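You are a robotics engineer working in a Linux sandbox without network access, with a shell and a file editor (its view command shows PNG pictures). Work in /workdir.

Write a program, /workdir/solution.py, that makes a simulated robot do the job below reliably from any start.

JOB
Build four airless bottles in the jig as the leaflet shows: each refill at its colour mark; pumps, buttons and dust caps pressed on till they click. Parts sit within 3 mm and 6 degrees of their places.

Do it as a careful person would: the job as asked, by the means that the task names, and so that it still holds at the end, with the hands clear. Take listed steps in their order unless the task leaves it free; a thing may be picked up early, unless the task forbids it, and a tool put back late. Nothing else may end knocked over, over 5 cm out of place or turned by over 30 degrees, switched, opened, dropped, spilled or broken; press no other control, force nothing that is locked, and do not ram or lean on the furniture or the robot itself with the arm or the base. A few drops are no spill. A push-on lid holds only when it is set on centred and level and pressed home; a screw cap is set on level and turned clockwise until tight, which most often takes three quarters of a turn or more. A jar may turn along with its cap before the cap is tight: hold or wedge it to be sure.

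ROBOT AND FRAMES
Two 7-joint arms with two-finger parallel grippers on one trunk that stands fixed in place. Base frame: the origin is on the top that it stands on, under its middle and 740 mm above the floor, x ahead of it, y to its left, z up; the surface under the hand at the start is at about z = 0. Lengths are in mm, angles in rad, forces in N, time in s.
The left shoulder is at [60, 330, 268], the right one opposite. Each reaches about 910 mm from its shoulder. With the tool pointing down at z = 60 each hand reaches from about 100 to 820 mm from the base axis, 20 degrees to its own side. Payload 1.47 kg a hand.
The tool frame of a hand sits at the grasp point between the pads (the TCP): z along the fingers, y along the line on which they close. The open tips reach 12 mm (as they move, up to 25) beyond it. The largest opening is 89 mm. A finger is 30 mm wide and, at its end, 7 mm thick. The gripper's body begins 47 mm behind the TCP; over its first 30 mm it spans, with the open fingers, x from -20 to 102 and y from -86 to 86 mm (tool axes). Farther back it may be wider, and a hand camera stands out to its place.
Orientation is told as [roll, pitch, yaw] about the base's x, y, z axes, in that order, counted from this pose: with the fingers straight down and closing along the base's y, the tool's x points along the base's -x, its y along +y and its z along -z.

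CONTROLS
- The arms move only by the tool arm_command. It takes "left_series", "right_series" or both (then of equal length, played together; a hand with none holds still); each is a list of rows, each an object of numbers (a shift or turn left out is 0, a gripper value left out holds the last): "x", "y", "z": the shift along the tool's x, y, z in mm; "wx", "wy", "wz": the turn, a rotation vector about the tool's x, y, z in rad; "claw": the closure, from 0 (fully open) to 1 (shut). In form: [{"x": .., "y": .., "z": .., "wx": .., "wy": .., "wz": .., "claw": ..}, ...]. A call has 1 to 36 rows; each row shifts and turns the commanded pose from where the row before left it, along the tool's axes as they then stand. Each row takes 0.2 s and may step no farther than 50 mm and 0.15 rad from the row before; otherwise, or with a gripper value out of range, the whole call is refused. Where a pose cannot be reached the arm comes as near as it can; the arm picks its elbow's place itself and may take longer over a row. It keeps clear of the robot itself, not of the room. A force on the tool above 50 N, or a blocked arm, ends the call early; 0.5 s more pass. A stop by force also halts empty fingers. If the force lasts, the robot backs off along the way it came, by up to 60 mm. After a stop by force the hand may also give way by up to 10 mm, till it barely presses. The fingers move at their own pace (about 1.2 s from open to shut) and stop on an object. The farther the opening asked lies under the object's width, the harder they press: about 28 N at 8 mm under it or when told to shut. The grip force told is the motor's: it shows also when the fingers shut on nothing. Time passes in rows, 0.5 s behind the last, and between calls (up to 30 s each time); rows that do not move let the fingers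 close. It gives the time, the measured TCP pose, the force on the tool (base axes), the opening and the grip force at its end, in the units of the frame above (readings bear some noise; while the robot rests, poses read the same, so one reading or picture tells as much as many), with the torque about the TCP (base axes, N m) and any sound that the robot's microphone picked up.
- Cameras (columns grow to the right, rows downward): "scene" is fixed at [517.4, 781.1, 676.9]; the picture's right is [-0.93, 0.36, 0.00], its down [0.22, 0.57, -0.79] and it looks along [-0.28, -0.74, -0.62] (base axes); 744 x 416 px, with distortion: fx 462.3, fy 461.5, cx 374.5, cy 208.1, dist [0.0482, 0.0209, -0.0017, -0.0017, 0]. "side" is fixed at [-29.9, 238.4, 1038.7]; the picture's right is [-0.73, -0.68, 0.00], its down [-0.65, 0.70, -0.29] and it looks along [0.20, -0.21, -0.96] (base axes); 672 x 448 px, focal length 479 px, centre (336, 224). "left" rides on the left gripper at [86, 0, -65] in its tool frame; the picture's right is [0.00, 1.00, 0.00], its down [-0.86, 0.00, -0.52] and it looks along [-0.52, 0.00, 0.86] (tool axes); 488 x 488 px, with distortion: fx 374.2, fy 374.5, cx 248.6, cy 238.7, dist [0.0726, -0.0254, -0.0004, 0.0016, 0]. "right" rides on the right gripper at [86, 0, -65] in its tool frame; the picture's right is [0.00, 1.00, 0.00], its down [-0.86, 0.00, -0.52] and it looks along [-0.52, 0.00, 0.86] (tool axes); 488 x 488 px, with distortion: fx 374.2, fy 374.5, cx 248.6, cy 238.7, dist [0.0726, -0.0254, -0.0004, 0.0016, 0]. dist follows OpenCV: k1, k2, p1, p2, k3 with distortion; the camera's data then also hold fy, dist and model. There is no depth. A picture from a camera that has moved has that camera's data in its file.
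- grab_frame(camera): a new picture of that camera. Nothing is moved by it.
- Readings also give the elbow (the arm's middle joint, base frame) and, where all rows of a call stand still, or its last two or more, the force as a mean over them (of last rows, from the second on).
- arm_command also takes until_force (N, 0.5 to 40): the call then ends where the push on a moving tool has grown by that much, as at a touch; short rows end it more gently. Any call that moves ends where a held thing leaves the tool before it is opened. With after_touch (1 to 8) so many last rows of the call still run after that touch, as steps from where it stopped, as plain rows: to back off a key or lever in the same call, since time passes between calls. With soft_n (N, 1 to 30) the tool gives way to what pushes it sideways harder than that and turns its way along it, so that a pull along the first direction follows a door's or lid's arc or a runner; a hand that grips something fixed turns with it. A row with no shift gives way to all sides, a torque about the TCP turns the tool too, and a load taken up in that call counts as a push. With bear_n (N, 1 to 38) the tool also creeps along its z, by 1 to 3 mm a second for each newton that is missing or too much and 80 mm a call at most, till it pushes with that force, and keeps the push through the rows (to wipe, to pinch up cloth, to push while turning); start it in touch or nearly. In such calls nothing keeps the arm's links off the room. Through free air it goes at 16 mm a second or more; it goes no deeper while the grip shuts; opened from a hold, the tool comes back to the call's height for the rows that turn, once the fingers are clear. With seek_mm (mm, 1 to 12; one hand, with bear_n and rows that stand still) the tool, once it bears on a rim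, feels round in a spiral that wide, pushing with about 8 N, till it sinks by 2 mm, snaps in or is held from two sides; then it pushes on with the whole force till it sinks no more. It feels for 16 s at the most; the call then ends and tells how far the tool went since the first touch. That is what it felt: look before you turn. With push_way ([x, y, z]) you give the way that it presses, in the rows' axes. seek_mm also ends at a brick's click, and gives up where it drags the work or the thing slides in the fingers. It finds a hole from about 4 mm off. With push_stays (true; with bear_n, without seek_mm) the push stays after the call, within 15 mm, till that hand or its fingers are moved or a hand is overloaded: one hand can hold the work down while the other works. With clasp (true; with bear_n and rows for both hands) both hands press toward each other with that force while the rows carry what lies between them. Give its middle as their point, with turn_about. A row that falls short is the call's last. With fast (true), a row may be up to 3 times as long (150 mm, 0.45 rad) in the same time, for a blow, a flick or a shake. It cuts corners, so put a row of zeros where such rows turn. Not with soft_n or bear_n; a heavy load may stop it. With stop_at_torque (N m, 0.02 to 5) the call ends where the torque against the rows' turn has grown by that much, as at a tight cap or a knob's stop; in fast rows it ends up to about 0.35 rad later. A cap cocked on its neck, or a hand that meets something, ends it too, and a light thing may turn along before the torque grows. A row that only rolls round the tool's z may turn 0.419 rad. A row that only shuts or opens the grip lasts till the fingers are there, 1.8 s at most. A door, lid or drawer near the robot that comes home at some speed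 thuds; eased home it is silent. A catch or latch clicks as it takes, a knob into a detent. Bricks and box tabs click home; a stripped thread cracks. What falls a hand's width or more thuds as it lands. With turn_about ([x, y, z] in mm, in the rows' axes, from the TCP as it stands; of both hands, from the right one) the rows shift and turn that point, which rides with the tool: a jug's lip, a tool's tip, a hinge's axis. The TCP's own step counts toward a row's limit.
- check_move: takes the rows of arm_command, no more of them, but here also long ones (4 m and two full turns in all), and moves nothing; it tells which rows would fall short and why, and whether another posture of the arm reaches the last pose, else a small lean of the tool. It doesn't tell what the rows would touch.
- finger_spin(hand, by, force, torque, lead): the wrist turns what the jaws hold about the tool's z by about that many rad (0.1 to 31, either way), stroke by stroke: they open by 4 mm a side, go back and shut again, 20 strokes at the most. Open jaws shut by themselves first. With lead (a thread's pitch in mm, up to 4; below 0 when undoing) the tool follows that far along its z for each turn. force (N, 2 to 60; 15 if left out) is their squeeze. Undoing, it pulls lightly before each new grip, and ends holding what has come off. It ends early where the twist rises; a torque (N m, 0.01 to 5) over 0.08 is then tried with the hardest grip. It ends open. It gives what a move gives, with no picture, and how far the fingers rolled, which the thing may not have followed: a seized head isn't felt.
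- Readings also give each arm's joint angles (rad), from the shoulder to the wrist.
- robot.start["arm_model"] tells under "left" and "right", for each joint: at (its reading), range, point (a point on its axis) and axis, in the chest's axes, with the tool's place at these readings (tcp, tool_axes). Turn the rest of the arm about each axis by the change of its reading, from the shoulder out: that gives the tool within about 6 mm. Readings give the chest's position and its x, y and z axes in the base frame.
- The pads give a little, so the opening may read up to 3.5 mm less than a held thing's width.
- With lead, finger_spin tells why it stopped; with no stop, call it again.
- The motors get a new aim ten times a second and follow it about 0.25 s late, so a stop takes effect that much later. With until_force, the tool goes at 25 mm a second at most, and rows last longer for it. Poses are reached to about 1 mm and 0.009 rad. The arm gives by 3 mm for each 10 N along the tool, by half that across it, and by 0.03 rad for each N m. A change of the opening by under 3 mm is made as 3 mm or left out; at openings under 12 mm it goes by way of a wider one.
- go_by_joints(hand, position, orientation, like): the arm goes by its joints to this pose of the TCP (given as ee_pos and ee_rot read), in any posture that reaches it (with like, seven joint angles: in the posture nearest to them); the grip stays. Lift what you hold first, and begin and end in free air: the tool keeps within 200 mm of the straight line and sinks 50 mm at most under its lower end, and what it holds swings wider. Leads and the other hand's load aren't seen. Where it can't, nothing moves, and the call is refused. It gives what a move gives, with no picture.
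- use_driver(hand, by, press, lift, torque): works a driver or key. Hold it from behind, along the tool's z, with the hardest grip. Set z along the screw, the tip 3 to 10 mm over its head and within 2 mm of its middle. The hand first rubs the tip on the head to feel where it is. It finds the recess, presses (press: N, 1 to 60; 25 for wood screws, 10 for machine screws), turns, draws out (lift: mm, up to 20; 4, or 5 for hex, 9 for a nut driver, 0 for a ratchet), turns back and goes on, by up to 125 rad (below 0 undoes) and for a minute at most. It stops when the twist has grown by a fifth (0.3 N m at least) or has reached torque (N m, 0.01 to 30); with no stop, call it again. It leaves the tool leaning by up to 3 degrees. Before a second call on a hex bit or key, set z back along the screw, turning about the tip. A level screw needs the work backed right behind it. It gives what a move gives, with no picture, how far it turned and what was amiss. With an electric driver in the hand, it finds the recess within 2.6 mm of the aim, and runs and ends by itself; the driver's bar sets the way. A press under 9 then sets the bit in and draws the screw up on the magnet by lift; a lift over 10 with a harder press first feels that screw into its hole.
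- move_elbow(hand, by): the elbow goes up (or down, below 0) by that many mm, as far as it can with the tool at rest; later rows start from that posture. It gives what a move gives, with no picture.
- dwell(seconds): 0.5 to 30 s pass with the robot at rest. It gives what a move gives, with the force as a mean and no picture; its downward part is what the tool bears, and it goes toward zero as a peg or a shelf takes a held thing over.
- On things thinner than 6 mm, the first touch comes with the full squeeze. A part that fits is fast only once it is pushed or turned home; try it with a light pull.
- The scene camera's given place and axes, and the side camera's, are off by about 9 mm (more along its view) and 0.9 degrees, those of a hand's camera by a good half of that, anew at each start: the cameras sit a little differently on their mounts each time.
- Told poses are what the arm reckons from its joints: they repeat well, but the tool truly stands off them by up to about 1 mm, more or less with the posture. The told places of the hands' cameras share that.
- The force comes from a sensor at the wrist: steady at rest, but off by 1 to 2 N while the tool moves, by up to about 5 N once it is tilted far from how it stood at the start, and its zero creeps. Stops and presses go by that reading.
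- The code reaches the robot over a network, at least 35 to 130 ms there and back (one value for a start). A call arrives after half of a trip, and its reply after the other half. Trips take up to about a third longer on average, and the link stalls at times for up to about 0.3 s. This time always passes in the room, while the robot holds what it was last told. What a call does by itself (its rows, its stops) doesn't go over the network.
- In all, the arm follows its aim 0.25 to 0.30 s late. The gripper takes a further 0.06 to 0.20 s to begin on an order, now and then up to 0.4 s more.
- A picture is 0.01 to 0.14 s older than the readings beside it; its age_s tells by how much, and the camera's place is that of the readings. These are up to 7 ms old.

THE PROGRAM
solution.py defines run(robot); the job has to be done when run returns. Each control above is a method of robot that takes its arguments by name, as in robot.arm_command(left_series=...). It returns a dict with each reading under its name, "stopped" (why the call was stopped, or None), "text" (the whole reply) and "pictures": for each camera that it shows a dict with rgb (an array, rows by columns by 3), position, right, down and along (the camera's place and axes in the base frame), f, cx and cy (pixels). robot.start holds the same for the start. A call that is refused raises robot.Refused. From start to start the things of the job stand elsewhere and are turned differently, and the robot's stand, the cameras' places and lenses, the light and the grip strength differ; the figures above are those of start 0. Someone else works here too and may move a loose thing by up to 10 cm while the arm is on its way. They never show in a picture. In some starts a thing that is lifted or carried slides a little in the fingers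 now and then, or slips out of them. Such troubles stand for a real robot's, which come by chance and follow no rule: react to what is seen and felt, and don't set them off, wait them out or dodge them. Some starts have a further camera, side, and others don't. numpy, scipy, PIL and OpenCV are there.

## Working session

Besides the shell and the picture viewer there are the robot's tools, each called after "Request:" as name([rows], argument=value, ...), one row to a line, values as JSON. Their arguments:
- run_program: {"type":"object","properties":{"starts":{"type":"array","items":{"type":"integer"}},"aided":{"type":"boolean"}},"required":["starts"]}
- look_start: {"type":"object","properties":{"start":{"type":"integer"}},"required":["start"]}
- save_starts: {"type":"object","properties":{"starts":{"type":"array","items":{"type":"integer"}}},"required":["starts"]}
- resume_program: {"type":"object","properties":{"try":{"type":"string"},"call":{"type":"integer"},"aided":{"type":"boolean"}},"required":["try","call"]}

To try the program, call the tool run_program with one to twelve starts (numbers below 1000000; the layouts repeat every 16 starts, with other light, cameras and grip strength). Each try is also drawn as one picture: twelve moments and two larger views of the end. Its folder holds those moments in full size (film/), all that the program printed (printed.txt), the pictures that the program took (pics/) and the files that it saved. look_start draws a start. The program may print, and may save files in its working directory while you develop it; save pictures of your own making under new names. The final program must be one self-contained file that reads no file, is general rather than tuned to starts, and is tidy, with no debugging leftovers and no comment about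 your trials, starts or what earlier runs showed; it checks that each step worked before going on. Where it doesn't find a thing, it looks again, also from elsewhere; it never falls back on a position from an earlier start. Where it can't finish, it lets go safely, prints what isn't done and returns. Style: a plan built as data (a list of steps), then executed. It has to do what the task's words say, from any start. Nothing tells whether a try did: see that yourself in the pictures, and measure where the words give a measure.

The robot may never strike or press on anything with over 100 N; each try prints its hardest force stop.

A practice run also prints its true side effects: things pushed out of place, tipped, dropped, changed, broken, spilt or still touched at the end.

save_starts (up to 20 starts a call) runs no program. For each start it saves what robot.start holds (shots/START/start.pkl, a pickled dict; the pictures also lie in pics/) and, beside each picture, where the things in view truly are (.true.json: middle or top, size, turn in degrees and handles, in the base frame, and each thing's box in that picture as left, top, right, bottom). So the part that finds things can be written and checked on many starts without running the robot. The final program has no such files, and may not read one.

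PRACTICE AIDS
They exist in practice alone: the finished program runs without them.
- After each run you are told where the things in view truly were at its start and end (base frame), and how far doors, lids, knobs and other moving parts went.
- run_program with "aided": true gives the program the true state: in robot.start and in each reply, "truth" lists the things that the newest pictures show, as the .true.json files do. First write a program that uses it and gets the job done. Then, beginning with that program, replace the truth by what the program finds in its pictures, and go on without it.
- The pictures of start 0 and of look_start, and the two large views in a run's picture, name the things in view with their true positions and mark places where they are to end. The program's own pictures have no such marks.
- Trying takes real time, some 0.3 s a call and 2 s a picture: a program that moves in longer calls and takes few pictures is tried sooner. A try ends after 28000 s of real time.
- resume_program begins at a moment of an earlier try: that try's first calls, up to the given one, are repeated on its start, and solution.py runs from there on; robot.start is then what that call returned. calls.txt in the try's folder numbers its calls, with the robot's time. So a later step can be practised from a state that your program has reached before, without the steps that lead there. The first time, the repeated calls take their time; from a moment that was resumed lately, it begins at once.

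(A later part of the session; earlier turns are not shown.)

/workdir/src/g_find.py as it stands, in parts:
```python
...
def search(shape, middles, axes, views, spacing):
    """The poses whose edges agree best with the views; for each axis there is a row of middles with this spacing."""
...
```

View /workdir/runs/030_start36/film.png

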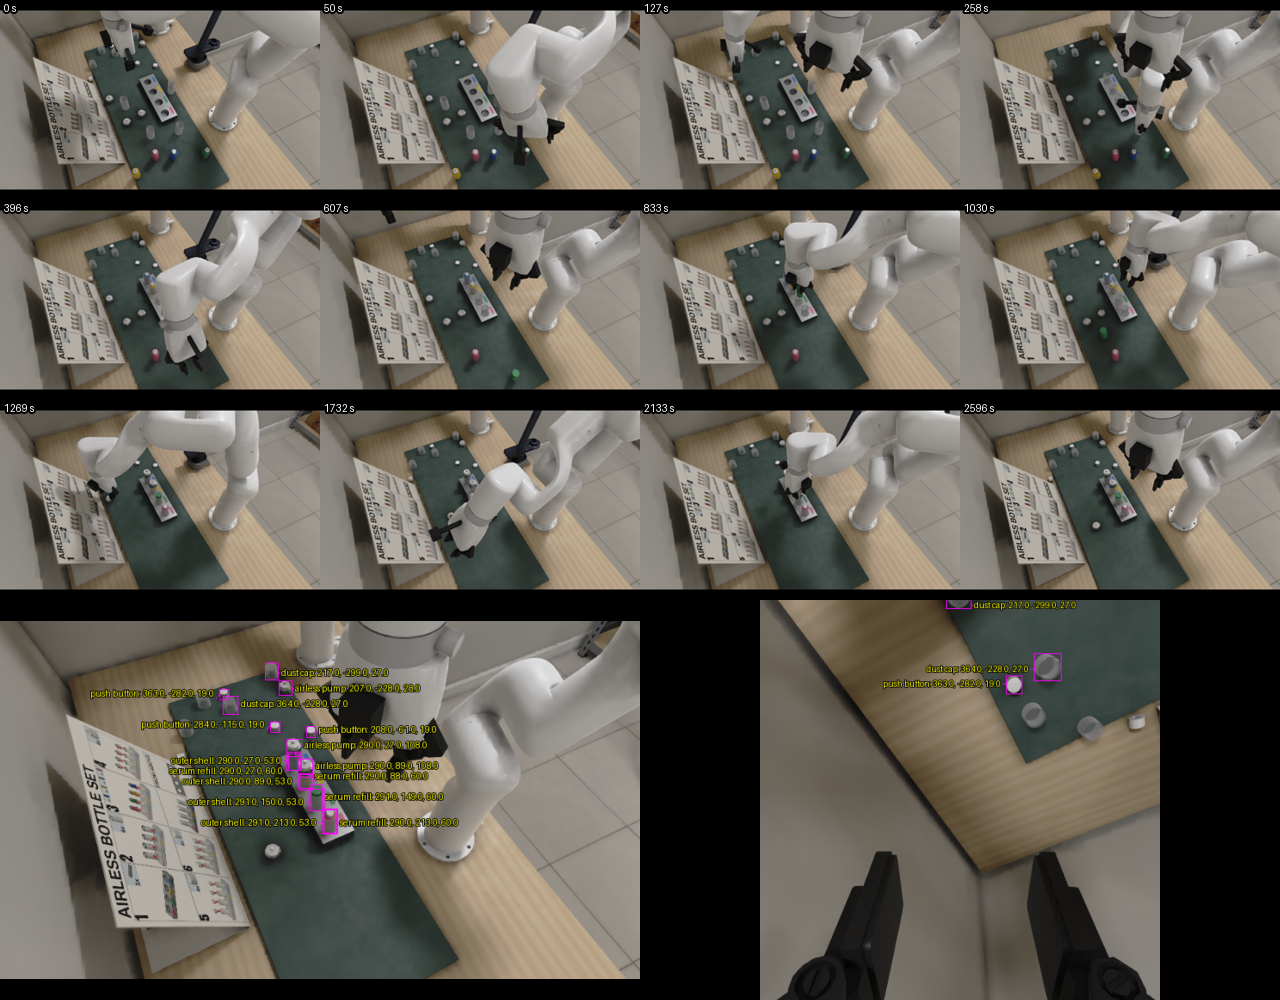

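```bash
cd /workdir && awk -F'[][]' '$2+0>=215 && $2+0<=816' runs/030_start36/out.txt | grep -E 'refill' | grep -vE '^ +' | grep -vE '> (confirm|measure_hold|pick|aim|review|find_on_seat|choose_move|feel_way_in)' | sed 's/  */ /g' | cut -c1-210 | head -80
```

```text
[ 218 341.4] < measure_hold [ 0.27 0.24 -0.03] refill[-0.3 0.3 44.7][-0.01 0. -1. ]yellow(0.83) 0.2s
[ 218 341.4] < aim refill[290. 88.7 59.6]yellow(0.00) 0.2s
[ 223 352.8] > check_seat left refill[289.7 88.5 59.6]yellow(0.00)
[ 224 352.8] < find_on_seat refill[289.7 88.2 59. ]yellow(0.72) 0.1s
[ 224 352.8] > fit_part refill 2
[ 224 352.8] < choose_move [Move(left refill[229.1 440.9 49.6]green(0.82) -> refill[289.7 150.5 72.6](0.00) pitch 0 open 44.1 toolz [ 0. 0. -1.]) True] 0.4s
[ 228 357.3] < confirm 0.44 refill[228.7 441.2 49.6]green(0.88) 0.1s
[ 230 358.5] < confirm 0.24 refill[229. 441.1 49.6]green(0.91) 0.1s
[ 237 372.9] > fit_part_after_mishap refill 2
[ 277 418.7] > find_parts [] [shell[289.8 26.5 53. ](0.00) shell[289.7 88.5 53. ](0.00) shell[289.7 150.5 53. ](0.00) shell[289.6 212.5 53. ](0.00) refill[289.8 26.5 59.6]blue(0.00) refill[289.7 88.5 59.6]yello
[ 277 418.7] < find_parts [[button[ 362.8 -282.2 18.3](0.88[ 0. -0.3]) refill[405.8 363.6 49.6]pink(0.88) button[ 283.8 -115.5 18.3](0.86[ 0. -1.2]) button[207.8 -61.5 18.3](0.84[ 0. -1.1]) pump[379.6 163.5 27.
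[ 285 437.7] > find_parts [] [button[ 362.8 -282.2 18.3](0.88[ 0. -0.3]) refill[405.8 363.6 49.6]pink(0.88) button[ 283.8 -115.5 18.3](0.86[ 0. -1.2]) button[207.8 -61.5 18.3](0.84[ 0. -1.1]) pump[379.6 163.5 2
[ 297 455.8] > find_parts [] [button[ 362.8 -282.2 18.3](0.88[ 0. -0.3]) refill[405.8 363.6 49.6]pink(0.88) button[ 283.8 -115.5 18.3](0.86[ 0. -1.2]) button[207.8 -61.5 18.3](0.84[ 0. -1.1]) pump[379.6 163.5 2
[ 297 455.8] < find_parts [[refill[266.3 416.9 23. ][-0.84 0.54 0. ]green(0.71)] []] 0.4s
[ 297 455.8] < review None [refill[266.3 416.9 23. ][-0.84 0.54 0. ]green(0.71)] 0.4s
[ 306 467.2] > fit_part refill 2
[ 306 467.2] < choose_move [Move(left refill[266.3 416.9 23. ][-0.84 0.54 0. ]green(0.71) -> refill[265.1 492.9 49.6](0.00) pitch 46 open 44.1 toolz [ 0.59 -0.38 -0.72]) False] 0.9s
[ 311 474.9] < confirm 0.69 refill[266. 417.5 23. ][-0.84 0.54 0. ]green(0.84) 0.1s
[ 313 476.1] < confirm 0.48 refill[266.4 417.4 23. ][-0.84 0.54 0. ]green(0.74) 0.1s
[ 317 484.7] > set_down left refill[265.1 492.9 49.6](0.00) [ 0.13 -0.1 -0.31 2.46 -0.51 1.47 2.68] 44.10
[ 321 490.1] < measure_hold [0. 0. 0.] refill[ 3.3 0.4 21.1][ 0.71 0. -0.7 ]green(0.59) 0.2s
[ 323 494.1] ! set_down Trouble something is in the way of the refill 
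[ 323 494.1] ! fit_part Trouble something is in the way of the refill 
[ 323 494.1] ! fit_part_after_mishap Trouble something is in the way of the refill 
[ 324 501.5] > set_down left refill[313.1 492.9 51.6](0.00) [ 0.11 0.14 -0.37 2.17 -0.32 1.56 2.73] 38.10
[ 326 502.9] < measure_hold [0. 0. 0.] refill[ 3.2 0.5 21. ][ 0.72 0. -0.69]green(0.59) 0.2s
[ 328 506.6] ! set_down Trouble something is in the way of the refill 
[ 328 506.6] ! put_aside Trouble something is in the way of the refill 
[ 329 514.0] > set_down left refill[313.1 492.9 51.6](0.00) [ 0.12 0.14 -0.38 2.17 -0.32 1.56 2.73] 38.10
[ 331 515.0] < measure_hold [0. 0. 0.] refill[ 3.3 0.4 21.1][ 0.72 0. -0.7 ]green(0.60) 0.3s
[ 344 534.8] > find_parts [] [button[ 362.8 -282.2 18.3](0.88[ 0. -0.3]) refill[405.8 363.6 49.6]pink(0.88) button[ 283.8 -115.5 18.3](0.86[ 0. -1.2]) button[207.8 -61.5 18.3](0.84[ 0. -1.1]) pump[379.6 163.5 2
[ 344 534.8] < find_parts [[refill[309.9 493.1 59.5]green(0.71)] []] 0.5s
[ 344 534.8] < review None [refill[309.9 493.1 59.5]green(0.71)] 0.5s
[ 346 539.7] > fit_part_after_mishap refill 2
[ 386 585.5] > find_parts [] [shell[289.8 26.5 53. ](0.00) shell[289.7 88.5 53. ](0.00) shell[289.7 150.5 53. ](0.00) shell[289.6 212.5 53. ](0.00) refill[289.8 26.5 59.6]blue(0.00) refill[289.7 88.5 59.6]yello
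[ 386 585.5] < find_parts [[button[ 363. -282.2 18.3](0.89[ 0. -0.3]) refill[405.7 363.8 49.6]pink(0.88) button[ 283.8 -115.5 18.3](0.87[ 0. -1.2]) button[207.6 -61.6 18.3](0.84[ 0. -1.1]) pump[379.7 163.6 27.8
[ 394 603.3] > find_parts [] [button[ 363. -282.2 18.3](0.89[ 0. -0.3]) refill[405.7 363.8 49.6]pink(0.88) button[ 283.8 -115.5 18.3](0.87[ 0. -1.2]) button[207.6 -61.6 18.3](0.84[ 0. -1.1]) pump[379.7 163.6 27
[ 405 620.4] > fit_part refill 2
[ 405 620.4] < choose_move [Move(left refill[309.9 493.1 59.5]green(0.71) -> refill[289.7 150.5 72.6](0.00) pitch 0 open 44.1 toolz [ 0. -0. -1.]) True] 0.4s
[ 409 626.9] < confirm 0.21 refill[310.1 493.1 59.5]green(0.69) 0.1s
[ 411 628.1] < confirm 0.24 refill[309.9 493. 59.5]green(0.66) 0.1s
[ 415 637.4] > insert Move(left refill[309.9 493. 59.5]green(0.66) -> refill[289.7 150.5 72.6](0.00) pitch 0 open 44.1 toolz [ 0. -0. -1.]) refill[289.7 150.5 59.6]green(0.00)
[ 419 642.8] > fit_part_after_mishap refill 2
[ 459 690.8] > find_parts [] [shell[289.8 26.5 53. ](0.00) shell[289.7 88.5 53. ](0.00) shell[289.7 150.5 53. ](0.00) shell[289.6 212.5 53. ](0.00) refill[289.8 26.5 59.6]blue(0.00) refill[289.7 88.5 59.6]yello
[ 459 690.8] < find_parts [[button[ 362.7 -282.1 18.3](0.88[ 0. -0.2]) refill[405.9 363.8 49.6]pink(0.88) button[ 283.8 -115.6 18.3](0.83[ 0. -1.2]) button[207.7 -61.7 18.3](0.82[ 0. -1.1]) button[ 526.6 -126.2
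[ 468 708.8] > find_parts [] [button[ 362.7 -282.1 18.3](0.88[ 0. -0.2]) refill[405.9 363.8 49.6]pink(0.88) button[ 283.8 -115.6 18.3](0.83[ 0. -1.2]) button[207.7 -61.7 18.3](0.82[ 0. -1.1]) dust cap[ 422.2 -2
[ 481 731.4] > find_parts [] [button[ 362.7 -282.1 18.3](0.88[ 0. -0.2]) refill[405.9 363.8 49.6]pink(0.88) button[ 283.8 -115.6 18.3](0.83[ 0. -1.2]) button[207.7 -61.7 18.3](0.82[ 0. -1.1]) dust cap[ 422.2 -2
[ 481 731.4] < find_parts [[refill[308.8 493. 49.6]green(0.51)] []] 6.9s
[ 481 731.4] < review None [refill[308.8 493. 49.6]green(0.51)] 6.9s
[ 489 747.1] > fit_part refill 2
[ 489 747.1] < choose_move [Move(left refill[308.8 493. 49.6]green(0.51) -> refill[289.7 150.5 72.6](0.00) pitch 0 open 44.1 toolz [ 0. 0. -1.]) True] 0.4s
[ 493 753.6] < confirm 4.75 refill[304.3 494.6 49.6]green(0.51) 0.1s
[ 495 754.8] < confirm 1.86 refill[306.1 494.9 49.6]green(0.48) 0.1s
[ 497 755.7] < confirm 0.07 refill[306.2 494.9 49.6]green(0.46) 0.1s
[ 501 764.5] > insert Move(left refill[306.2 494.9 49.6]green(0.46) -> refill[289.7 150.5 72.6](0.00) pitch 0 open 44.1 toolz [ 0. 0. -1.]) refill[289.7 150.5 59.6]green(0.00)
[ 505 768.6] < measure_hold [-0.3 -0.11 -0.07] refill[ 0.1 0.1 43.5][ 0.02 0. -1. ]green(0.61) 0.2s
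[ 505 768.6] < aim refill[289.4 150.4 59.5]green(0.00) 0.2s
[ 622 899.1] ! feel_way_in Trouble the refill doesn't go in 
[ 622 899.1] ! insert Trouble the refill doesn't go in 
[ 622 899.1] ! fit_part Trouble the refill doesn't go in 
[ 622 899.1] ! fit_part_after_mishap Trouble the refill doesn't go in 
[ 623 906.5] > set_down left refill[409.1 268.9 51.6](0.00) [ 0.33 -0.37 -0.16 2.52 -0.05 0.97 -0.57] 38.10
[ 625 909.2] < measure_hold [0. 0. 0.] refill[ 1.8 0.3 41.6][ 0.01 0. -1. ]green(0.69) 0.2s
[ 636 924.0] > find_parts [] [button[ 362.7 -282.1 18.3](0.88[ 0. -0.2]) refill[405.9 363.8 49.6]pink(0.88) button[ 283.8 -115.6 18.3](0.83[ 0. -1.2]) button[207.7 -61.7 18.3](0.82[ 0. -1.1]) dust cap[ 422.2 -2
[ 636 924.0] < find_parts [[refill[411.2 266.4 52.7]green(0.54)] []] 4.8s
[ 636 924.0] < review None [refill[411.2 266.4 52.7]green(0.54)] 4.8s
[ 638 934.4] > fit_part_after_mishap refill 2
[ 678 982.0] > find_parts [] [shell[289.8 26.5 53. ](0.00) shell[289.7 88.5 53. ](0.00) shell[289.7 150.5 53. ](0.00) shell[289.6 212.5 53. ](0.00) refill[289.8 26.5 59.6]blue(0.00) refill[289.7 88.5 59.6]yello
[ 678 982.0] < find_parts [[button[ 363.1 -282.3 18.3](0.89[ 0. -0.2]) refill[405.8 363.7 49.6]pink(0.89) button[ 283.9 -115.5 18.3](0.87[ 0. -1.2]) button[207.7 -61.6 18.3](0.84[ 0. -1.1]) dust cap[ 491.9 -200
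[ 687 1002.7] > find_parts [] [button[ 363.1 -282.3 18.3](0.89[ 0. -0.2]) refill[405.8 363.7 49.6]pink(0.89) button[ 283.9 -115.5 18.3](0.87[ 0. -1.2]) button[207.7 -61.6 18.3](0.84[ 0. -1.1]) dust cap[ 491.9 -
[ 698 1020.8] > find_parts [] [button[ 363.1 -282.3 18.3](0.89[ 0. -0.2]) refill[405.8 363.7 49.6]pink(0.89) button[ 283.9 -115.5 18.3](0.87[ 0. -1.2]) button[207.7 -61.6 18.3](0.84[ 0. -1.1]) dust cap[ 491.9 -
[ 698 1020.8] < find_parts [[refill[411. 266.6 49.6]green(0.48)] []] 7.0s
[ 698 1020.8] < review None [refill[411. 266.6 49.6]green(0.48)] 7.0s
[ 705 1035.4] > fit_part refill 2
[ 705 1035.4] < choose_move [Move(left refill[411. 266.6 49.6]green(0.48) -> refill[289.7 150.5 72.6](0.00) pitch 0 open 44.1 toolz [ 0. 0. -1.]) True] 0.6s
[ 708 1040.4] < confirm 4.69 refill[408.5 270.6 49.6]green(0.51) 0.1s
[ 710 1041.6] < confirm 2.05 refill[408.4 268.5 49.6]green(0.47) 0.1s
[ 712 1042.6] < confirm 1.17 refill[409.5 269. 49.6]green(0.50) 0.1s
[ 716 1051.4] > insert Move(left refill[409.5 269. 49.6]green(0.50) -> refill[289.7 150.5 72.6](0.00) pitch 0 open 44.1 toolz [ 0. 0. -1.]) refill[289.7 150.5 59.6]green(0.00)
[ 719 1053.7] < measure_hold [ 0.24 -0.22 -0.03] refill[-0.2 0.1 43.6][ 0.02 0. -1. ]green(0.56) 0.2s
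```

```bash
cd /workdir && cat src/h_look.py; sed -n 1,110p src/c_world.py
```

```text
# ------------------------------------------------------------------------------------ looking round

STRAIGHT_DOWN = 0.54        # the tool's tilt at which its camera looks straight down
JIG_VIEWS = ((0, 0.1, 270), (1.0, 0.5, 200), (2.1, -0.1, 230), (3.1, 0.3, 320), (-2.1, 0.1, 190), (-1.0, -0.1, 300), (-1.6, 0.5, 260))
SURVEYS = (((0, 160, 320), (40, 200, 360, 520, 680, 840)),      # where to look, from the mat's corner: as a rule, and farther afield
           ((-90, 70, 230, 390), (-70, 80, 225, 370, 510, 655, 800, 950)))


def look(arm, spot, distance, tilts=(STRAIGHT_DOWN, 0.25, 0.0, -0.25), yaws=YAWS):
    """A list with a view of the spot at the first of these tilts that the arm can reach; empty if there is none."""
    for tilt in tilts:
        frames = [pose(tool_axes(yaw, tilt)) for yaw in yaws]
        try:
            arm.reach([moved(frame, spot - place(frame @ CAMERA_MOUNT, (0, 0, distance))) for frame in frames], 3.0)
        except NoWay:
            continue
        return [arm.view()]
    return []


def arms_near(rig, spot):
    return [rig.arms[hand] for hand in (HANDS if spot[1] > 0 else HANDS[::-1])]


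def views_round(rig, spot, facing=EX):
    """Yields slanting views of a spot from ever new sides, the first two along this direction and against it."""
    views, first = [], math.atan2(facing[1], facing[0])
    for yaw, arm in itertools.product(first + np.array([0, 3.14, 1.57, -1.57, 0.8, -0.8, 2.35, -2.35]), arms_near(rig, spot)):
        if all(angle(view.frame[:3, 0], turn(yaw * UP) @ EY) > 0.45 for view in views):
            for view in look(arm, spot, 210, (-0.25, -0.05, 0.15), (yaw - 0.3, yaw, yaw + 0.3)):
                views.append(view)
                yield view


def look_round(rig, spot, facing=EX, count=3):
    return list(itertools.islice(views_round(rig, spot, facing), count))


def find_nozzle(rig, button):
    """The angle of a button's nozzle in its frame, or None if it doesn't show from any side."""
    best = (0.18, None)
    for view in views_round(rig, button.centre):
        best = max(best, nozzle_in(button, view, rig.world.loose), key=lambda dot_seen: dot_seen[0])
        if best[0] > 0.3:
            break
    return best[1]


def survey(rig, arm, grid=SURVEYS[0]):
    """Views from above of this arm's side of the mat."""
    spots = [np.array([*(rig.world.mat_low + (x, y)), MAT_TOP]) for i, y in enumerate(grid[1]) for x in grid[0][::(-1) ** i]]
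    return [view for spot in spots if arms_near(rig, spot)[0] is arm for view in look(arm, spot, 330) or look(arm, spot, 420)]


def measure_workplace(rig):
    """Find the jig, calibrate the cameras on it, measure the mat and the leaflet; returns the views taken."""
    world, views, right = rig.world, [], rig.arms["right"]
    centres, radii, _ = right.balls(right.posture, right.load())
    free_to = (centres[0, :, 1] - ball_margin(radii)).min() - 2     # the wall can't be nearer than the arm stands
    world.mat_low = np.minimum(world.mat_low, (np.inf, free_to + ROOM_RIGHT))
    for arm in rig.arms.values():
        arm.park()
    for spot in ((260, 120, 0), (260, -120, 0), (340, 200, 0), (180, 60, 0), (340, -200, 0), (260, 350, 0), (260, -350, 0)):
        views += look(arms_near(rig, spot)[0], spot, 450)
        if found := find_jig(views):
            break
    else:
        raise Trouble("the jig is not to be seen")
    world.jig, world.colours = found
    world.mat_low = world.jig[:2, 3] - JIG_ON_MAT
    world.mat_high = world.mat_low + MAT_SIZE
    for arm in arms_near(rig, spot):
        for yaw, tilt, distance in JIG_VIEWS:
            views += look(arm, world.jig[:3, 3], distance, (tilt,), (yaw - 0.3, yaw, yaw + 0.3))
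        views += survey(rig, arm)
    world.jig = calibrate(views, world.jig, world.colours)
    measure_mat(views, world)
    measure_leaflet(views, world)
    return views


def missing_shapes(world):
    parts = world.loose + world.fitted
    short = [shape for shape in SHAPES if sum(part.shape is shape for part in parts) < len(SLOTS)]
    return short or [REFILL] * (not set(COLOURS) <= {part.colour for part in parts})


def take_stock(rig, views):
    """Note the loose parts that these views show, with a closer look at whatever is doubtful or doesn't stand upright."""
    world = rig.world
    world.loose, rest = find_parts(views, world, world.fitted)
    for part in [part for part in world.loose if part.score < SURE or not part.upright]:
        review(rig, part.centre, look_round(rig, part.centre, part.axis) + views_of_spot(views, part.centre, 2))
    for spot in [lump.mean(0) + 15 * UP for lump in sorted(rest, key=len, reverse=True)[:8]]:
        if missing_shapes(world):
            review(rig, spot, look_round(rig, spot) + views_of_spot(views, spot, 2))


def search_jig(rig, seat):
    """Look whether the part for this seat has fallen onto the jig, or sits askew on its bottle."""
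    world = rig.world
    views = [view for y in (-70, 70) for view in look_round(rig, place(world.jig, (0, y, 15)), world.jig[:3, 0], 2)]
    views += [view for y in (-70, 70) for view in look(arms_near(rig, place(world.jig, (0, y, 0)))[0], place(world.jig, (0, y, 0)), 280)]
    perched = find_on_seat(seat, look_round(rig, seat.centre), world)
    if part := find_on_jig(views, world, [seat.shape]) or (perched and perched.foot[2] > seat.foot[2] + 2 and perched):
        world.loose.append(part)


def review(rig, spot, views, reach=30):
    """Replace what is noted near this spot by what these views show there."""
    world = rig.world
    others = [part for part in world.loose if np.linalg.norm((part.centre - spot)[:2]) > reach]
    found, _ = find_parts(views, world, others + world.fitted, spot[:2] - reach - 25, spot[:2] + reach + 25, ALL_RESTS)
    world.loose = others + found


# ------------------------------------------------------------------------------ parts and workplace

@dataclass(frozen=True)
class Shape:
    """A round part. Heights count from its lower end as it stands in the bottle."""
    name: str
    bands: tuple        # radius, lower and upper height of each cylinder that it is made of, as they show
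    seat: float         # how far its lower end lies above the jig's top in the finished bottle
    clear: bool = False
    rings: tuple = ()   # radius and height of further circles that show on it
    faint: tuple = ()   # the bands whose sides hardly show

    @property
    def radius(self):
        return self.bands[0][0]

    @property
    def height(self):
        return self.bands[-1][2]

    @property
    def plain(self):
        """Whether its outline is the same either way round."""
        return len(self.bands) == 1


SHELL = Shape("shell", ((16.55, 1, 74),), -22, clear=True, rings=((13.8, 74),))
REFILL = Shape("refill", ((13.05, 2, 69), (8.05, 69.5, 79.2)), -18)
PUMP = Shape("pump", ((16.4, 0, 18), (13.4, 18, 25.4), (3.25, 25.8, 35.6)), 52, faint=(0, 2))
BUTTON = Shape("button", ((11.5, 0.2, 16.6),), 81)
CAP = Shape("dust cap", ((16.6, 0, 32.8),), 70, clear=True)
SHAPES = (SHELL, REFILL, PUMP, BUTTON, CAP)


@dataclass(eq=False)
class Part:
    shape: Shape
    foot: np.ndarray
    axis: np.ndarray
    colour: str = None
    score: float = 0.0

    def at(self, height):
        return self.foot + height * self.axis

    @property
    def upright(self):
        return self.axis[2] > 0.995

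    @property
    def frame(self):
        """At its foot, with z along its axis and, unless it stands, y level."""
        side = EY if abs(self.axis[2]) > 0.995 else unit(np.cross(self.axis, UP))
        ahead = unit(np.cross(side, self.axis))
        return pose(np.column_stack([ahead, np.cross(self.axis, ahead), self.axis]), self.foot)

    @property
    def centre(self):
        return self.at(self.shape.height / 2)

    @property
    def width(self):
        """For a part in the tool frame: its size between the fingers."""
        return self.shape.height if abs(self.axis[1]) > 0.7 else 2 * self.shape.radius

    def turn_over(self):
        self.foot, self.axis = self.at(self.shape.height), -self.axis

    def carried(self, motion):
        return Part(self.shape, place(motion, self.foot), motion[:3, :3] @ self.axis, self.colour, self.score)

    def gap(self, points):
        offset = points - self.foot
        along = offset @ self.axis
        aside = np.sqrt(np.maximum((offset ** 2).sum(-1) - along ** 2, 0))
        return np.min([corner_gap(aside - r, np.maximum(low - along, along - high)) for r, low, high in self.shape.bands], 0)

    def hides(self, points, eye):
        return hidden(self.shape, self.foot, self.axis, points, eye)

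    def balls(self):
        radius, height = self.shape.radius, self.shape.height
        return np.array([[*self.at(h), radius] for h in np.linspace(radius / 2, height - radius / 2, 2 + int(height // 20))])


def dot(a, b):
    return (a * b).sum(-1, keepdims=True)


def hidden(shape, foot, axis, points, eye):
    """Which of the points lie behind such a part, seen from the eye."""
    offset, way = points - foot, eye - points
    height, climb = dot(offset, axis), dot(way, axis) + 1e-9
    offset, way = offset - height * axis, way - climb * axis
    closest, out = -dot(offset, way) / (dot(way, way) + 1e-9), False
    for radius, low, high in shape.bands:
        ends = (low + 0.3 - height) / climb, (high - 0.3 - height) / climb
        first, last = np.maximum(np.minimum(*ends), 0), np.minimum(np.maximum(*ends), 1)
        passing = offset + np.minimum(np.maximum(closest, first), last) * way
        out = out | (last > first) & (dot(passing, passing) < (radius - 0.3) ** 2)
    return out[..., 0]


def corner_gap(*overhangs):
    """Distance from a box-like body, given how far a point lies beyond each of its faces."""
    return np.sqrt(sum(np.maximum(o, 0) ** 2 for o in overhangs)) + np.minimum(np.max(overhangs, 0), 0)
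```

```bash
cd /workdir && awk -F'[][]' '$2+0<=522' runs/030_start77/out.txt | grep -E 'refill|pump' | grep -vE 'find_parts|> (confirm|measure_hold|pick|aim|review|find_on_seat|choose_move|feel_way_in|insert)' | sed 's/  */ /g' | cut -c1-190 | head -60; awk -F'[][]' '$2+0>=395 && $2+0<=425' runs/030_start77/out.txt | sed 's/  */ /g' | cut -c1-150 | head -50
```

```text
[ 101 158.8] < review None [refill[ 99.4 412.5 13. ][-1. -0.07 0. ]green(0.75)] 0.5s
 refill[265.8 418.7 49.6]blue(0.90)
 refill[360.7 447.9 49.6]pink(0.89)
 refill[440.7 448.7 49.6]yellow(0.86)
 refill[ 99.4 412.5 13. ][-1. -0.07 0. ]green(0.75)
 pump[207.3 -46. 27.8](0.80)
 pump[428.7 271.6 27.8](0.79)
 pump[341.4 60.9 27.8](0.78)
 pump[427.4 23.7 27.8](0.78)
[ 221 345.6] > fit_part refill 0
[ 221 345.6] < choose_move [Move(left refill[265.8 418.7 49.6]blue(0.90) -> refill[240.4 76.8 72.6](0.00) pitch 0 open 44.1 toolz [ 0. 0. -1.]) True] 0.5s
[ 225 350.1] < confirm 0.34 refill[265.5 418.8 49.6]blue(0.92) 0.1s
[ 227 351.4] < confirm 0.27 refill[265.5 419.1 49.6]blue(0.89) 0.1s
[ 235 365.8] < measure_hold [ 0.38 0.8 -0.01] refill[ 0. 0.1 44.5][-0.01 -0. -1. ]blue(0.80) 0.2s
[ 235 365.8] < aim refill[240.8 77.6 59.6]blue(0.00) 0.2s
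[ 240 377.5] > check_seat left refill[240.4 76.8 59.6]blue(0.00)
[ 241 377.5] < find_on_seat refill[240.6 76.5 61.1]blue(0.75) 0.1s
[ 241 377.5] > fit_part refill 1
[ 241 377.5] < choose_move [Move(left refill[440.7 448.7 49.6]yellow(0.86) -> refill[240.5 138.8 72.6](0.00) pitch 0 open 44.1 toolz [ 0. 0. -1.]) True] 0.5s
[ 245 383.8] < confirm 0.04 refill[440.7 448.7 49.6]yellow(0.87) 0.1s
[ 247 385.1] < confirm 0.54 refill[440.3 449. 49.6]yellow(0.86) 0.1s
[ 255 398.8] < measure_hold [ 0.39 0.32 -0.01] refill[-0.2 -0.3 43.3][-0.01 0. -1. ]yellow(0.80) 0.3s
[ 255 398.8] < aim refill[240.9 139.1 59.6]yellow(0.00) 0.3s
[ 260 410.7] > check_seat left refill[240.5 138.8 59.6]yellow(0.00)
[ 261 410.7] < find_on_seat refill[240.6 138.9 58.9]yellow(0.74) 0.2s
[ 261 410.7] > fit_part refill 2
[ 261 410.7] < choose_move [Move(left refill[ 99.4 412.5 13. ][-1. -0.07 0. ]green(0.75) -> refill[279.7 543. 23. ][-1. -0. 0.](0.00) pitch 132 open 35.1 toolz [-0.66 -0.04 -0.75]) False] 32
[ 267 448.5] < confirm 1.06 refill[ 98.4 412.3 13. ][-1. -0.06 0. ]green(0.79) 0.1s
[ 269 450.0] < confirm 0.08 refill[ 98.4 412.2 13. ][-1. -0.06 0. ]green(0.77) 0.1s
[ 273 458.2] < choose_move [Move(left refill[ 98.4 412.2 13. ][-1. -0.06 0. ]green(0.77) -> refill[279.7 543. 23. ][-1. -0. 0.](0.00) pitch 132 open 35.1 toolz [-0.67 -0.04 -0.75]) False] 32
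[ 277 491.7] < confirm 0.34 refill[ 98. 412.2 13. ][-1. -0.06 0. ]green(0.80) 0.1s
[ 279 493.2] < confirm 0.46 refill[ 98.4 412.5 13. ][-1. -0.06 0. ]green(0.75) 0.1s
[ 283 501.7] < choose_move [Move(left refill[ 98.4 412.5 13. ][-1. -0.06 0. ]green(0.75) -> refill[279.7 543. 23. ][ 0.5 -0.87 0. ](0.00) pitch 132 open 35.1 toolz [-0.67 -0.04 -0.75]) False
[ 287 535.7] < confirm 0.51 refill[ 98.4 412. 13. ][-1. -0.06 0. ]green(0.81) 0.1s
[ 289 537.1] < confirm 0.14 refill[ 98.5 412. 13. ][-1. -0.06 0. ]green(0.75) 0.1s
[ 293 545.4] < choose_move [Move(left refill[ 98.5 412. 13. ][-1. -0.06 0. ]green(0.75) -> refill[279.7 543. 23. ][-1. -0. 0.](0.00) pitch 143 open 35.1 toolz [-0.8 -0.05 -0.6 ]) False] 31.8
[ 301 585.1] < confirm 2.37 refill[100.9 411.9 13. ][-1. -0.06 0. ]green(0.77) 0.1s
[ 303 586.5] < confirm 1.79 refill[ 99.1 411.7 13. ][-1. -0.06 0. ]green(0.86) 0.1s
[ 305 587.6] < confirm 0.10 refill[ 99.2 411.7 13. ][-1. -0.06 0. ]green(0.81) 0.1s
[ 309 597.1] > set_down left refill[279.7 543. 23. ][-1. -0. 0.](0.00) [ 0.11 0.43 -0.59 1.98 -0.2 1.63 2.67] 35.10
[ 313 601.5] < measure_hold [0. 0. 0.] refill[ 9.5 0. 42.5][0.62 0. 0.78]green(0.90) 0.2s
[ 325 619.9] < review None [refill[279.9 543.2 23. ][-1. -0. 0.]green(0.73)] 1.3s
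[ 325 619.9] < choose_move [Move(left refill[279.9 543.2 23. ][-1. -0. 0.]green(0.73) -> refill[391.7 543. 49.6](0.00) pitch 54 open 44.1 toolz [ 0.58 0. -0.81]) False] 1.0s
[ 328 625.3] < confirm 0.24 refill[279.6 543.3 23.1][-1. -0. 0.]green(0.84) 0.1s
[ 330 626.6] < confirm 0.06 refill[279.6 543.2 23. ][-1. -0. 0.]green(0.89) 0.1s
[ 334 635.5] > set_down left refill[391.7 543. 49.6](0.00) [-1.07 0.6 0.28 1.65 0.29 1.75 -2.67] 44.10
[ 338 642.6] < measure_hold [0. 0. 0.] refill[17.3 0.1 8. ][ 0.81 -0. -0.59]green(0.65) 0.2s
[ 350 660.5] < review None [refill[391.9 542.9 49.5]green(0.87)] 0.5s
[ 350 660.5] < choose_move [Move(left refill[391.9 542.9 49.5]green(0.87) -> refill[240.6 200.8 72.6](0.00) pitch 0 open 44.1 toolz [ 0. -0. -1.]) True] 0.4s
[ 353 663.8] < confirm 0.27 refill[391.7 543.1 49.5]green(0.89) 0.1s
[ 355 665.0] < confirm 0.15 refill[391.6 543.1 49.5]green(0.91) 0.1s
[ 363 678.7] < measure_hold [ 0.23 0.17 -0.03] refill[ 0.6 -0.2 42.7][-0.01 0. -1. ]green(0.84) 0.3s
[ 363 678.7] < aim refill[240.8 200.9 59.6]green(0.00) 0.3s
[ 368 690.8] > check_seat left refill[240.6 200.8 59.6]green(0.00)
[ 369 690.8] < find_on_seat refill[240.3 201. 59.5]green(0.77) 0.1s
[ 369 690.8] > fit_part refill 3
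[ 369 690.8] < choose_move [Move(left refill[360.7 447.9 49.6]pink(0.89) -> refill[240.6 262.8 72.6](0.00) pitch 0 open 44.1 toolz [ 0. 0. -1.]) True] 0.5s
[ 373 695.2] < confirm 0.44 refill[360.2 447.8 49.6]pink(0.90) 0.1s
[ 375 696.5] < confirm 0.14 refill[360.4 447.8 49.6]pink(0.91) 0.1s
[ 382 708.1] < measure_hold [-0.17 0.09 -0.02] refill[-0.2 -0.2 43.6][-0.01 0. -1. ]pink(0.84) 0.2s
 button[411.4 -73.2 18.3](0.88[ 0. -1.])
 button[ 415.2 -224. 18.3](0.86[ 0. -1.3])
[ 395 727.4] . l 1 [341.8 60.8 78.6] F [ 0.1 -0.9 -0.7] w 50.5 head pan, tilt: [0.257, 1.115]
[ 396 732.0] . l 20 {'until_force': 4.0} [341.7 60.5 38.2] F [ 0.2 -0.8 -0.6] w 50.5 head pan, tilt: [0.257, 1.115]
[ 397 733.5] . l 1 [341.7 60.6 38.3] F [ 0. -0.7 -0.5] w 32.8 head pan, tilt: [0.257, 1.115]
[ 398 735.2] . l 5 [341.5 61. 133.1] F [ 0.2 -0.8 -0.8] w 32.8 head pan, tilt: [0.257, 1.115]
[ 398 735.2] < pick None 0.2s
[ 398 735.2] > insert Move(left pump[341.6 60.8 27.8](0.76) -> pump[240.4 76.8 107.8](0.00) pitch 0 open 50.8 toolz [ 0. 0. -1.]) pump[240.4 76.8 107.
[ 399 736.5] > aim left pump[240.4 76.8 107.8](0.00)
[ 400 738.2] . l 5 [240.6 76.6 149.8] F [ 0. -0.8 -0.8] w 32.8 head pan, tilt: [0.257, 1.115]
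[ 400 738.2] > measure_hold left pump[240.4 76.8 107.8](0.00)
[ 401 738.2] < measure_hold [-0.64 0.26 -0.03] pump[ 1. -0.1 8.6][ 0.01 0. -1. ](0.73) 0.3s
[ 402 739.5] . l 1 [238.6 76.1 148.9] F [ 0.3 -0.8 -0.8] w 32.8 head pan, tilt: [0.257, 1.115]
[ 402 739.5] > measure_hold left pump[240.4 76.8 107.8](0.00)
[ 403 739.5] < measure_hold [-0.42 0.25 -0. ] pump[ 1.2 -0.1 8. ][ 0.01 0. -1. ](0.79) 0.3s
[ 403 739.5] < aim pump[240. 77. 107.8](0.00) 0.6s
[ 404 741.0] . l 2 [238.4 76.9 129.5] F [ 0.2 -0.9 -0.7] w 32.8 head pan, tilt: [0.257, 1.115]
[ 404 741.0] > feel_way_in left 
[ 405 741.9] . l 1 [238.5 76.8 129.9] F [ 0.2 -0.9 -0.6] w 32.8 head pan, tilt: [0.257, 1.115]
[ 406 744.3] . l 8 {'until_force': 5} [239.4 76.2 119.7] F [ 0.1 -0.4 0.9] w 32.8 stopped in row 8 (left hand): the force on the tool changed by as mu
[ 407 745.7] . l 3 {'until_force': 7} [239.2 75.8 119.7] F [ 0. -0.5 1.3] w 32.8 stopped in row 3 (left hand): the force on the tool changed by as muc
[ 408 746.6] . l 1 [239. 76.6 120.7] F [ 0.1 -1. -0.7] w 32.8 head pan, tilt: [0.257, 1.115]
[ 409 747.5] . l 1 [240.1 77. 122.9] F [ 0.2 -0.9 -0.7] w 32.8 head pan, tilt: [0.257, 1.115]
[ 410 749.1] . l 5 {'until_force': 5} [240.1 76.6 119.4] F [-0.1 -0.9 0.2] w 32.8 stopped in row 5 (left hand): the force on the tool changed by as mu
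[ 411 750.6] . l 3 {'until_force': 7} [240. 76.1 119.4] F [-0.4 -0.8 1.2] w 32.8 stopped in row 3 (left hand): the force on the tool changed by as muc
[ 412 751.5] . l 1 [239.6 77.4 120.7] F [ 0. -1. -0.8] w 32.8 head pan, tilt: [0.257, 1.115]
[ 413 752.3] . l 1 [238.2 77.9 122.9] F [ 0. -1.1 -0.7] w 32.8 head pan, tilt: [0.257, 1.115]
[ 414 754.0] . l 5 {'until_force': 5} [238.7 77. 119.6] F [ 0.1 -1. 0.5] w 32.8 stopped in row 5 (left hand): the force on the tool changed by as much
[ 415 755.5] . l 3 {'until_force': 7} [238.3 76.9 119.6] F [ 0.2 -1. 1.1] w 32.8 stopped in row 3 (left hand): the force on the tool changed by as muc
[ 416 756.4] . l 1 [238. 78.2 120.2] F [ 0.2 -0.9 -0.9] w 32.8 head pan, tilt: [0.257, 1.115]
[ 417 757.2] . l 1 [238.8 75.5 122.9] F [ 0. -0.7 -0.6] w 32.8 head pan, tilt: [0.257, 1.115]
[ 418 758.8] . l 4 {'until_force': 5} [239.1 75.7 119.6] F [ 0.2 -0.6 0.5] w 32.8 stopped in row 4 (left hand): the force on the tool changed by as mu
[ 419 760.2] . l 3 {'until_force': 7} [239.2 75.3 119.6] F [ 0. -0.7 0.5] w 32.8 stopped in row 3 (left hand): the force on the tool changed by as muc
[ 420 761.1] . l 1 [237.9 76.2 120.6] F [ 0.2 -0.8 -0.7] w 32.8 head pan, tilt: [0.257, 1.115]
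[ 421 761.9] . l 1 [238.8 77.2 122.8] F [ 0. -1. -0.8] w 32.8 head pan, tilt: [0.257, 1.115]
[ 422 763.5] . l 5 {'until_force': 5} [239. 77.2 119.5] F [ 0.2 -0.8 0.1] w 32.8 stopped in row 5 (left hand): the force on the tool changed by as muc
[ 423 764.9] . l 3 {'until_force': 7} [239.2 76.8 119.5] F [ 0.1 -0.8 0.7] w 32.8 stopped in row 3 (left hand): the force on the tool changed by as mu
[ 424 765.8] . l 1 [239. 78. 120.5] F [ 0.1 -0.9 -0.7] w 32.8 head pan, tilt: [0.257, 1.115]
[ 425 766.6] . l 1 [237.8 76.5 122.9] F [ 0. -0.8 -0.8] w 32.8 head pan, tilt: [0.257, 1.115]
 button[411.3 -73.1 18.3](0.88[ 0. -1.3])
 button[ 415.4 -223.8 18.3](0.84[ 0. -0.2])
 button[411.3 -73.1 18.3](0.86[ 0. -1.2])
 button[ 415.4 -223.6 18.3](0.81[ 0. -0.3])
 button[411.3 -73. 18.3](0.86[ 0. -1.3])
 button[ 415.3 -223.8 18.3](0.83[ 0. -0.2])
 button[411.2 -73. 18.3](0.88[ 0. -1.3])
 button[ 415.3 -223.9 18.3](0.84[ 0. -0.2])
 button[411.3 -73.1 18.3](0.88[ 0. -1.2])
 button[ 415.4 -223.6 18.3](0.84[ 0. -0.2])
```

View /workdir/runs/030_start77/film/11_2254s.png

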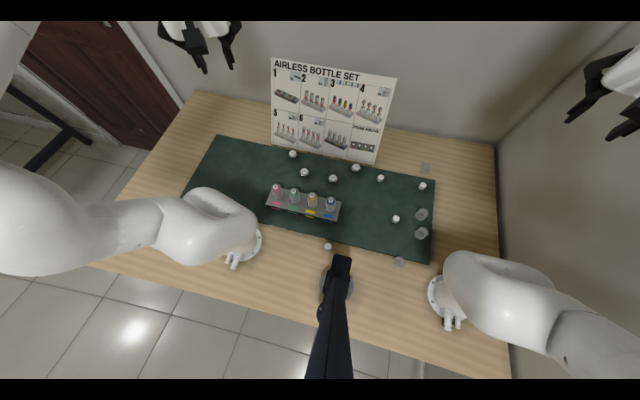

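```bash
cd /workdir && cat > work/st_touch.py <<'EOF'
import re, glob, sys, numpy as np
rows = []
for f in sorted(glob.glob('runs/02[4-9]*/out.txt') + glob.glob('runs/03*/out.txt')):
    L = open(f).read().split('\n')
    for i, l in enumerate(L):
        m = re.search(r'> insert Move\((\w+) (shell|refill|pump|button|dust cap)\[([^\]]*)\].*pitch (\d+)', l)
        if not m or int(m[4]) > 5: continue
        c = np.array(m[3].split(), float)
        prev = [x for x in L[i - 8:i] if ' . ' in x]
        try: zg = float(re.search(r'\[([^\]]*)\] F', prev[-2])[1].split()[2])
        except Exception: continue
        held = None; touch = None; seat = float(re.findall(r'\[([^\]]*)\]', l)[-1].split()[2])
        for x in L[i + 1:i + 40]:
            if '< measure_hold' in x: held = np.array(re.findall(r'\[([^\]]*)\]', x)[2].split(), float)
            if 'until_force' in x and held is not None:
                touch = float(re.search(r'\[([^\]]*)\] F', x)[1].split()[2]); st = 'stopped' in x; break
            if '! insert' in x: break
        if touch: rows.append((f[5:-8], m[1], m[2], zg - c[2], held[0], held[2], touch - held[2] - seat, touch - (zg - c[2]) - seat, st))
for shape in ('shell', 'refill', 'pump', 'button', 'dust cap'):
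    R = [r for r in rows if r[2] == shape]
    d = np.array([r[5] - r[3] for r in R]); a = np.array([r[6] for r in R if r[8]]); b = np.array([r[7] for r in R if r[8]])
    print(shape, len(R), 'meas-exp', np.percentile(d, [0, 5, 25, 50, 75, 95, 100]).round(1))
    if len(a): print('   stopped', len(a), 'above seat (meas)', np.percentile(a, [0, 5, 25, 50, 75, 90, 100]).round(1), '(exp)', np.percentile(b, [0, 5, 25, 50, 75, 90, 100]).round(1))
    print('   high:', sorted(round(r[6], 1) for r in R if r[8] and r[6] > 2.2))
    print('   odd:', [(r[0], r[1][0], round(r[5] - r[3], 1)) for r in R if abs(r[5] - r[3]) > 1.9][:30])
EOF
python3 work/st_touch.py; awk -F'[][]' '$2+0>=1244 && $2+0<=1252' runs/030_start77/out.txt | grep -v '^ ' | sed 's/  */ /g' | cut -c1-250 | head -20; sed -n 1245,1252p runs/030_start77/calls.txt | cut -c1-250
```

```text
shell 115 meas-exp [-1.7 -0.7 -0.3  0.1  0.4  0.6 15.4]
   stopped 29 above seat (meas) [-0.2  0.1  0.2  0.4 19.  19.5 20. ] (exp) [-0.6 -0.4 -0.1  0.1 19.3 19.7 20.3]
   high: [np.float64(19.0), np.float64(19.1), np.float64(19.2), np.float64(19.3), np.float64(19.5), np.float64(19.7), np.float64(19.9), np.float64(20.0)]
   odd: [('026_start22', 'r', np.float64(15.4)), ('030_start36', 'r', np.float64(3.5)), ('030_start36', 'r', np.float64(12.3))]
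refill 110 meas-exp [-1.1 -0.6  0.1  0.4  0.7  1.4  4.2]
   stopped 3 above seat (meas) [12.6 17.3 36.2 59.9 60.2 60.3 60.4] (exp) [11.7 16.5 35.5 59.3 59.4 59.4 59.4]
   high: [np.float64(12.6), np.float64(59.9), np.float64(60.4)]
   odd: [('027_start45', 'l', np.float64(2.5)), ('029_start33', 'r', np.float64(4.2)), ('029_start34', 'l', np.float64(2.2))]
pump 105 meas-exp [-2.6 -1.6 -0.6 -0.4  0.1  0.5  1.2]
   stopped 63 above seat (meas) [ 0.6  1.   1.4  1.7  2.1  6.8 10.6] (exp) [-0.2  0.8  1.1  1.2  1.3  6.2 10.7]
   high: [np.float64(2.5), np.float64(2.8), np.float64(2.8), np.float64(3.5), np.float64(3.5), np.float64(3.6), np.float64(3.8), np.float64(3.9), np.float64(7.5), np.float64(7.5), np.float64(9.9), np.float64(10.1), np.float64(10.2), np.float64(10.4), np.float64(10.6)]
   odd: [('030_start77', 'l', np.float64(-2.5)), ('030_start77', 'l', np.float64(-2.5)), ('030_start77', 'l', np.float64(-2.4)), ('030_start77', 'l', np.float64(-2.6)), ('030_start77', 'l', np.float64(-2.6))]
button 96 meas-exp [-1.2 -0.5  0.3  0.7  0.9  1.4  2.8]
   stopped 18 above seat (meas) [0.2 0.3 0.6 1.5 3.7 4.5 5.4] (exp) [1.  1.  1.2 1.5 4.4 4.8 5.3]
   high: [np.float64(2.3), np.float64(2.4), np.float64(3.6), np.float64(3.7), np.float64(3.9), np.float64(4.5), np.float64(4.5), np.float64(5.4)]
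   odd: [('027_start45', 'r', np.float64(2.8))]
dust cap 96 meas-exp [-2.9 -1.1  0.1  0.7  0.9  1.2  1.4]
   stopped 31 above seat (meas) [0.5 1.2 5.4 5.9 6.5 6.7 7.4] (exp) [0.2 1.1 6.1 6.5 6.8 7.2 7.9]
   high: [np.float64(5.1), np.float64(5.3), np.float64(5.3), np.float64(5.4), np.float64(5.5), np.float64(5.5), np.float64(5.6), np.float64(5.7), np.float64(5.7), np.float64(5.7), np.float64(5.8), np.float64(5.9), np.float64(5.9), np.float64(6.0), np.float64(6.1), np.float64(6.1), np.float64(6.3), np.float64(6.3), np.float64(6.5), np.float64(6.5), np.float64(6.6), np.float64(6.6), np.float64(6.6), np.float64(6.7), np.float64(6.7), np.float64(7.4), np.float64(7.4)]
   odd: [('025_start5', 'r', np.float64(-2.9))]
[1245 1945.9] < look_round [] 0.2s
[1245 1945.9] > review [ 496.52 -230.19 16.28] []
[1245 1945.9] > find_parts [] [button[ 262.2 -147.1 18.3](0.90[ 0. -1.]) button[411.2 -73. 18.3](0.88[ 0. -1.3]) dust cap[ 298.2 -227.9 26.4](0.85[ 0.4 -0.4]) dust cap[ 230.3 -232. 26.4](0.85[ 0.6 -0.6]) button[ 415.3 -223.9 18.3](0.84[ 0. -0.2]) pum
[1245 1945.9] < find_parts [[dust cap[ 496.6 -230.1 16.2][ 0.99 -0.1 0. ](0.72[ 0.3 -0.3])] []] 0.5s
[1245 1945.9] < review None [dust cap[ 496.6 -230.1 16.2][ 0.99 -0.1 0. ](0.72[ 0.3 -0.3])] 0.5s
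[1245 1945.9] < take_stock None 
[1245 1945.9] > look_round [240.41 76.75 107.8 ]
[1249 1955.2] GO STOPPED [-0.33 -0.96 0.18 1.66 0.27 2.11 -1.35] [ 0.37 -0.71 0.29 1.73 0.05 1.91 -0.72] [-88.0, -372.0, 523.1]
[1249 1955.2] . r 0 [ 217.4 -148. 533.9] F [-0.3 0. -0.3] w 50.5 stopped (right hand): the arm was blocked (forearm on something outside); the commanded pose is now the measur the right forearm leant on something, up to 129 N head pan, tilt: [0.257, 
[1249 1955.2] ! look_round Trouble the right arm was stopped (right hand): the arm was blocked (forearm on something outside); the commanded pose is now the measured one 
[1249 1955.2] ! fit_part_after_mishap Trouble the right arm was stopped (right hand): the arm was blocked (forearm on something outside); the commanded pose is now the measured one 
[1251 1959.1] > fit_part_after_mishap pump 0
1245 1946.1 s grab_frame
1246 1949.9 s go_by_joints
1247 1951.2 s go_by_joints
1248 1952.5 s go_by_joints
1249 1955.2 s go_by_joints
1250 1957.5 s go_by_joints
1251 1959.1 s go_by_joints
1252 1960.8 s go_by_joints
```

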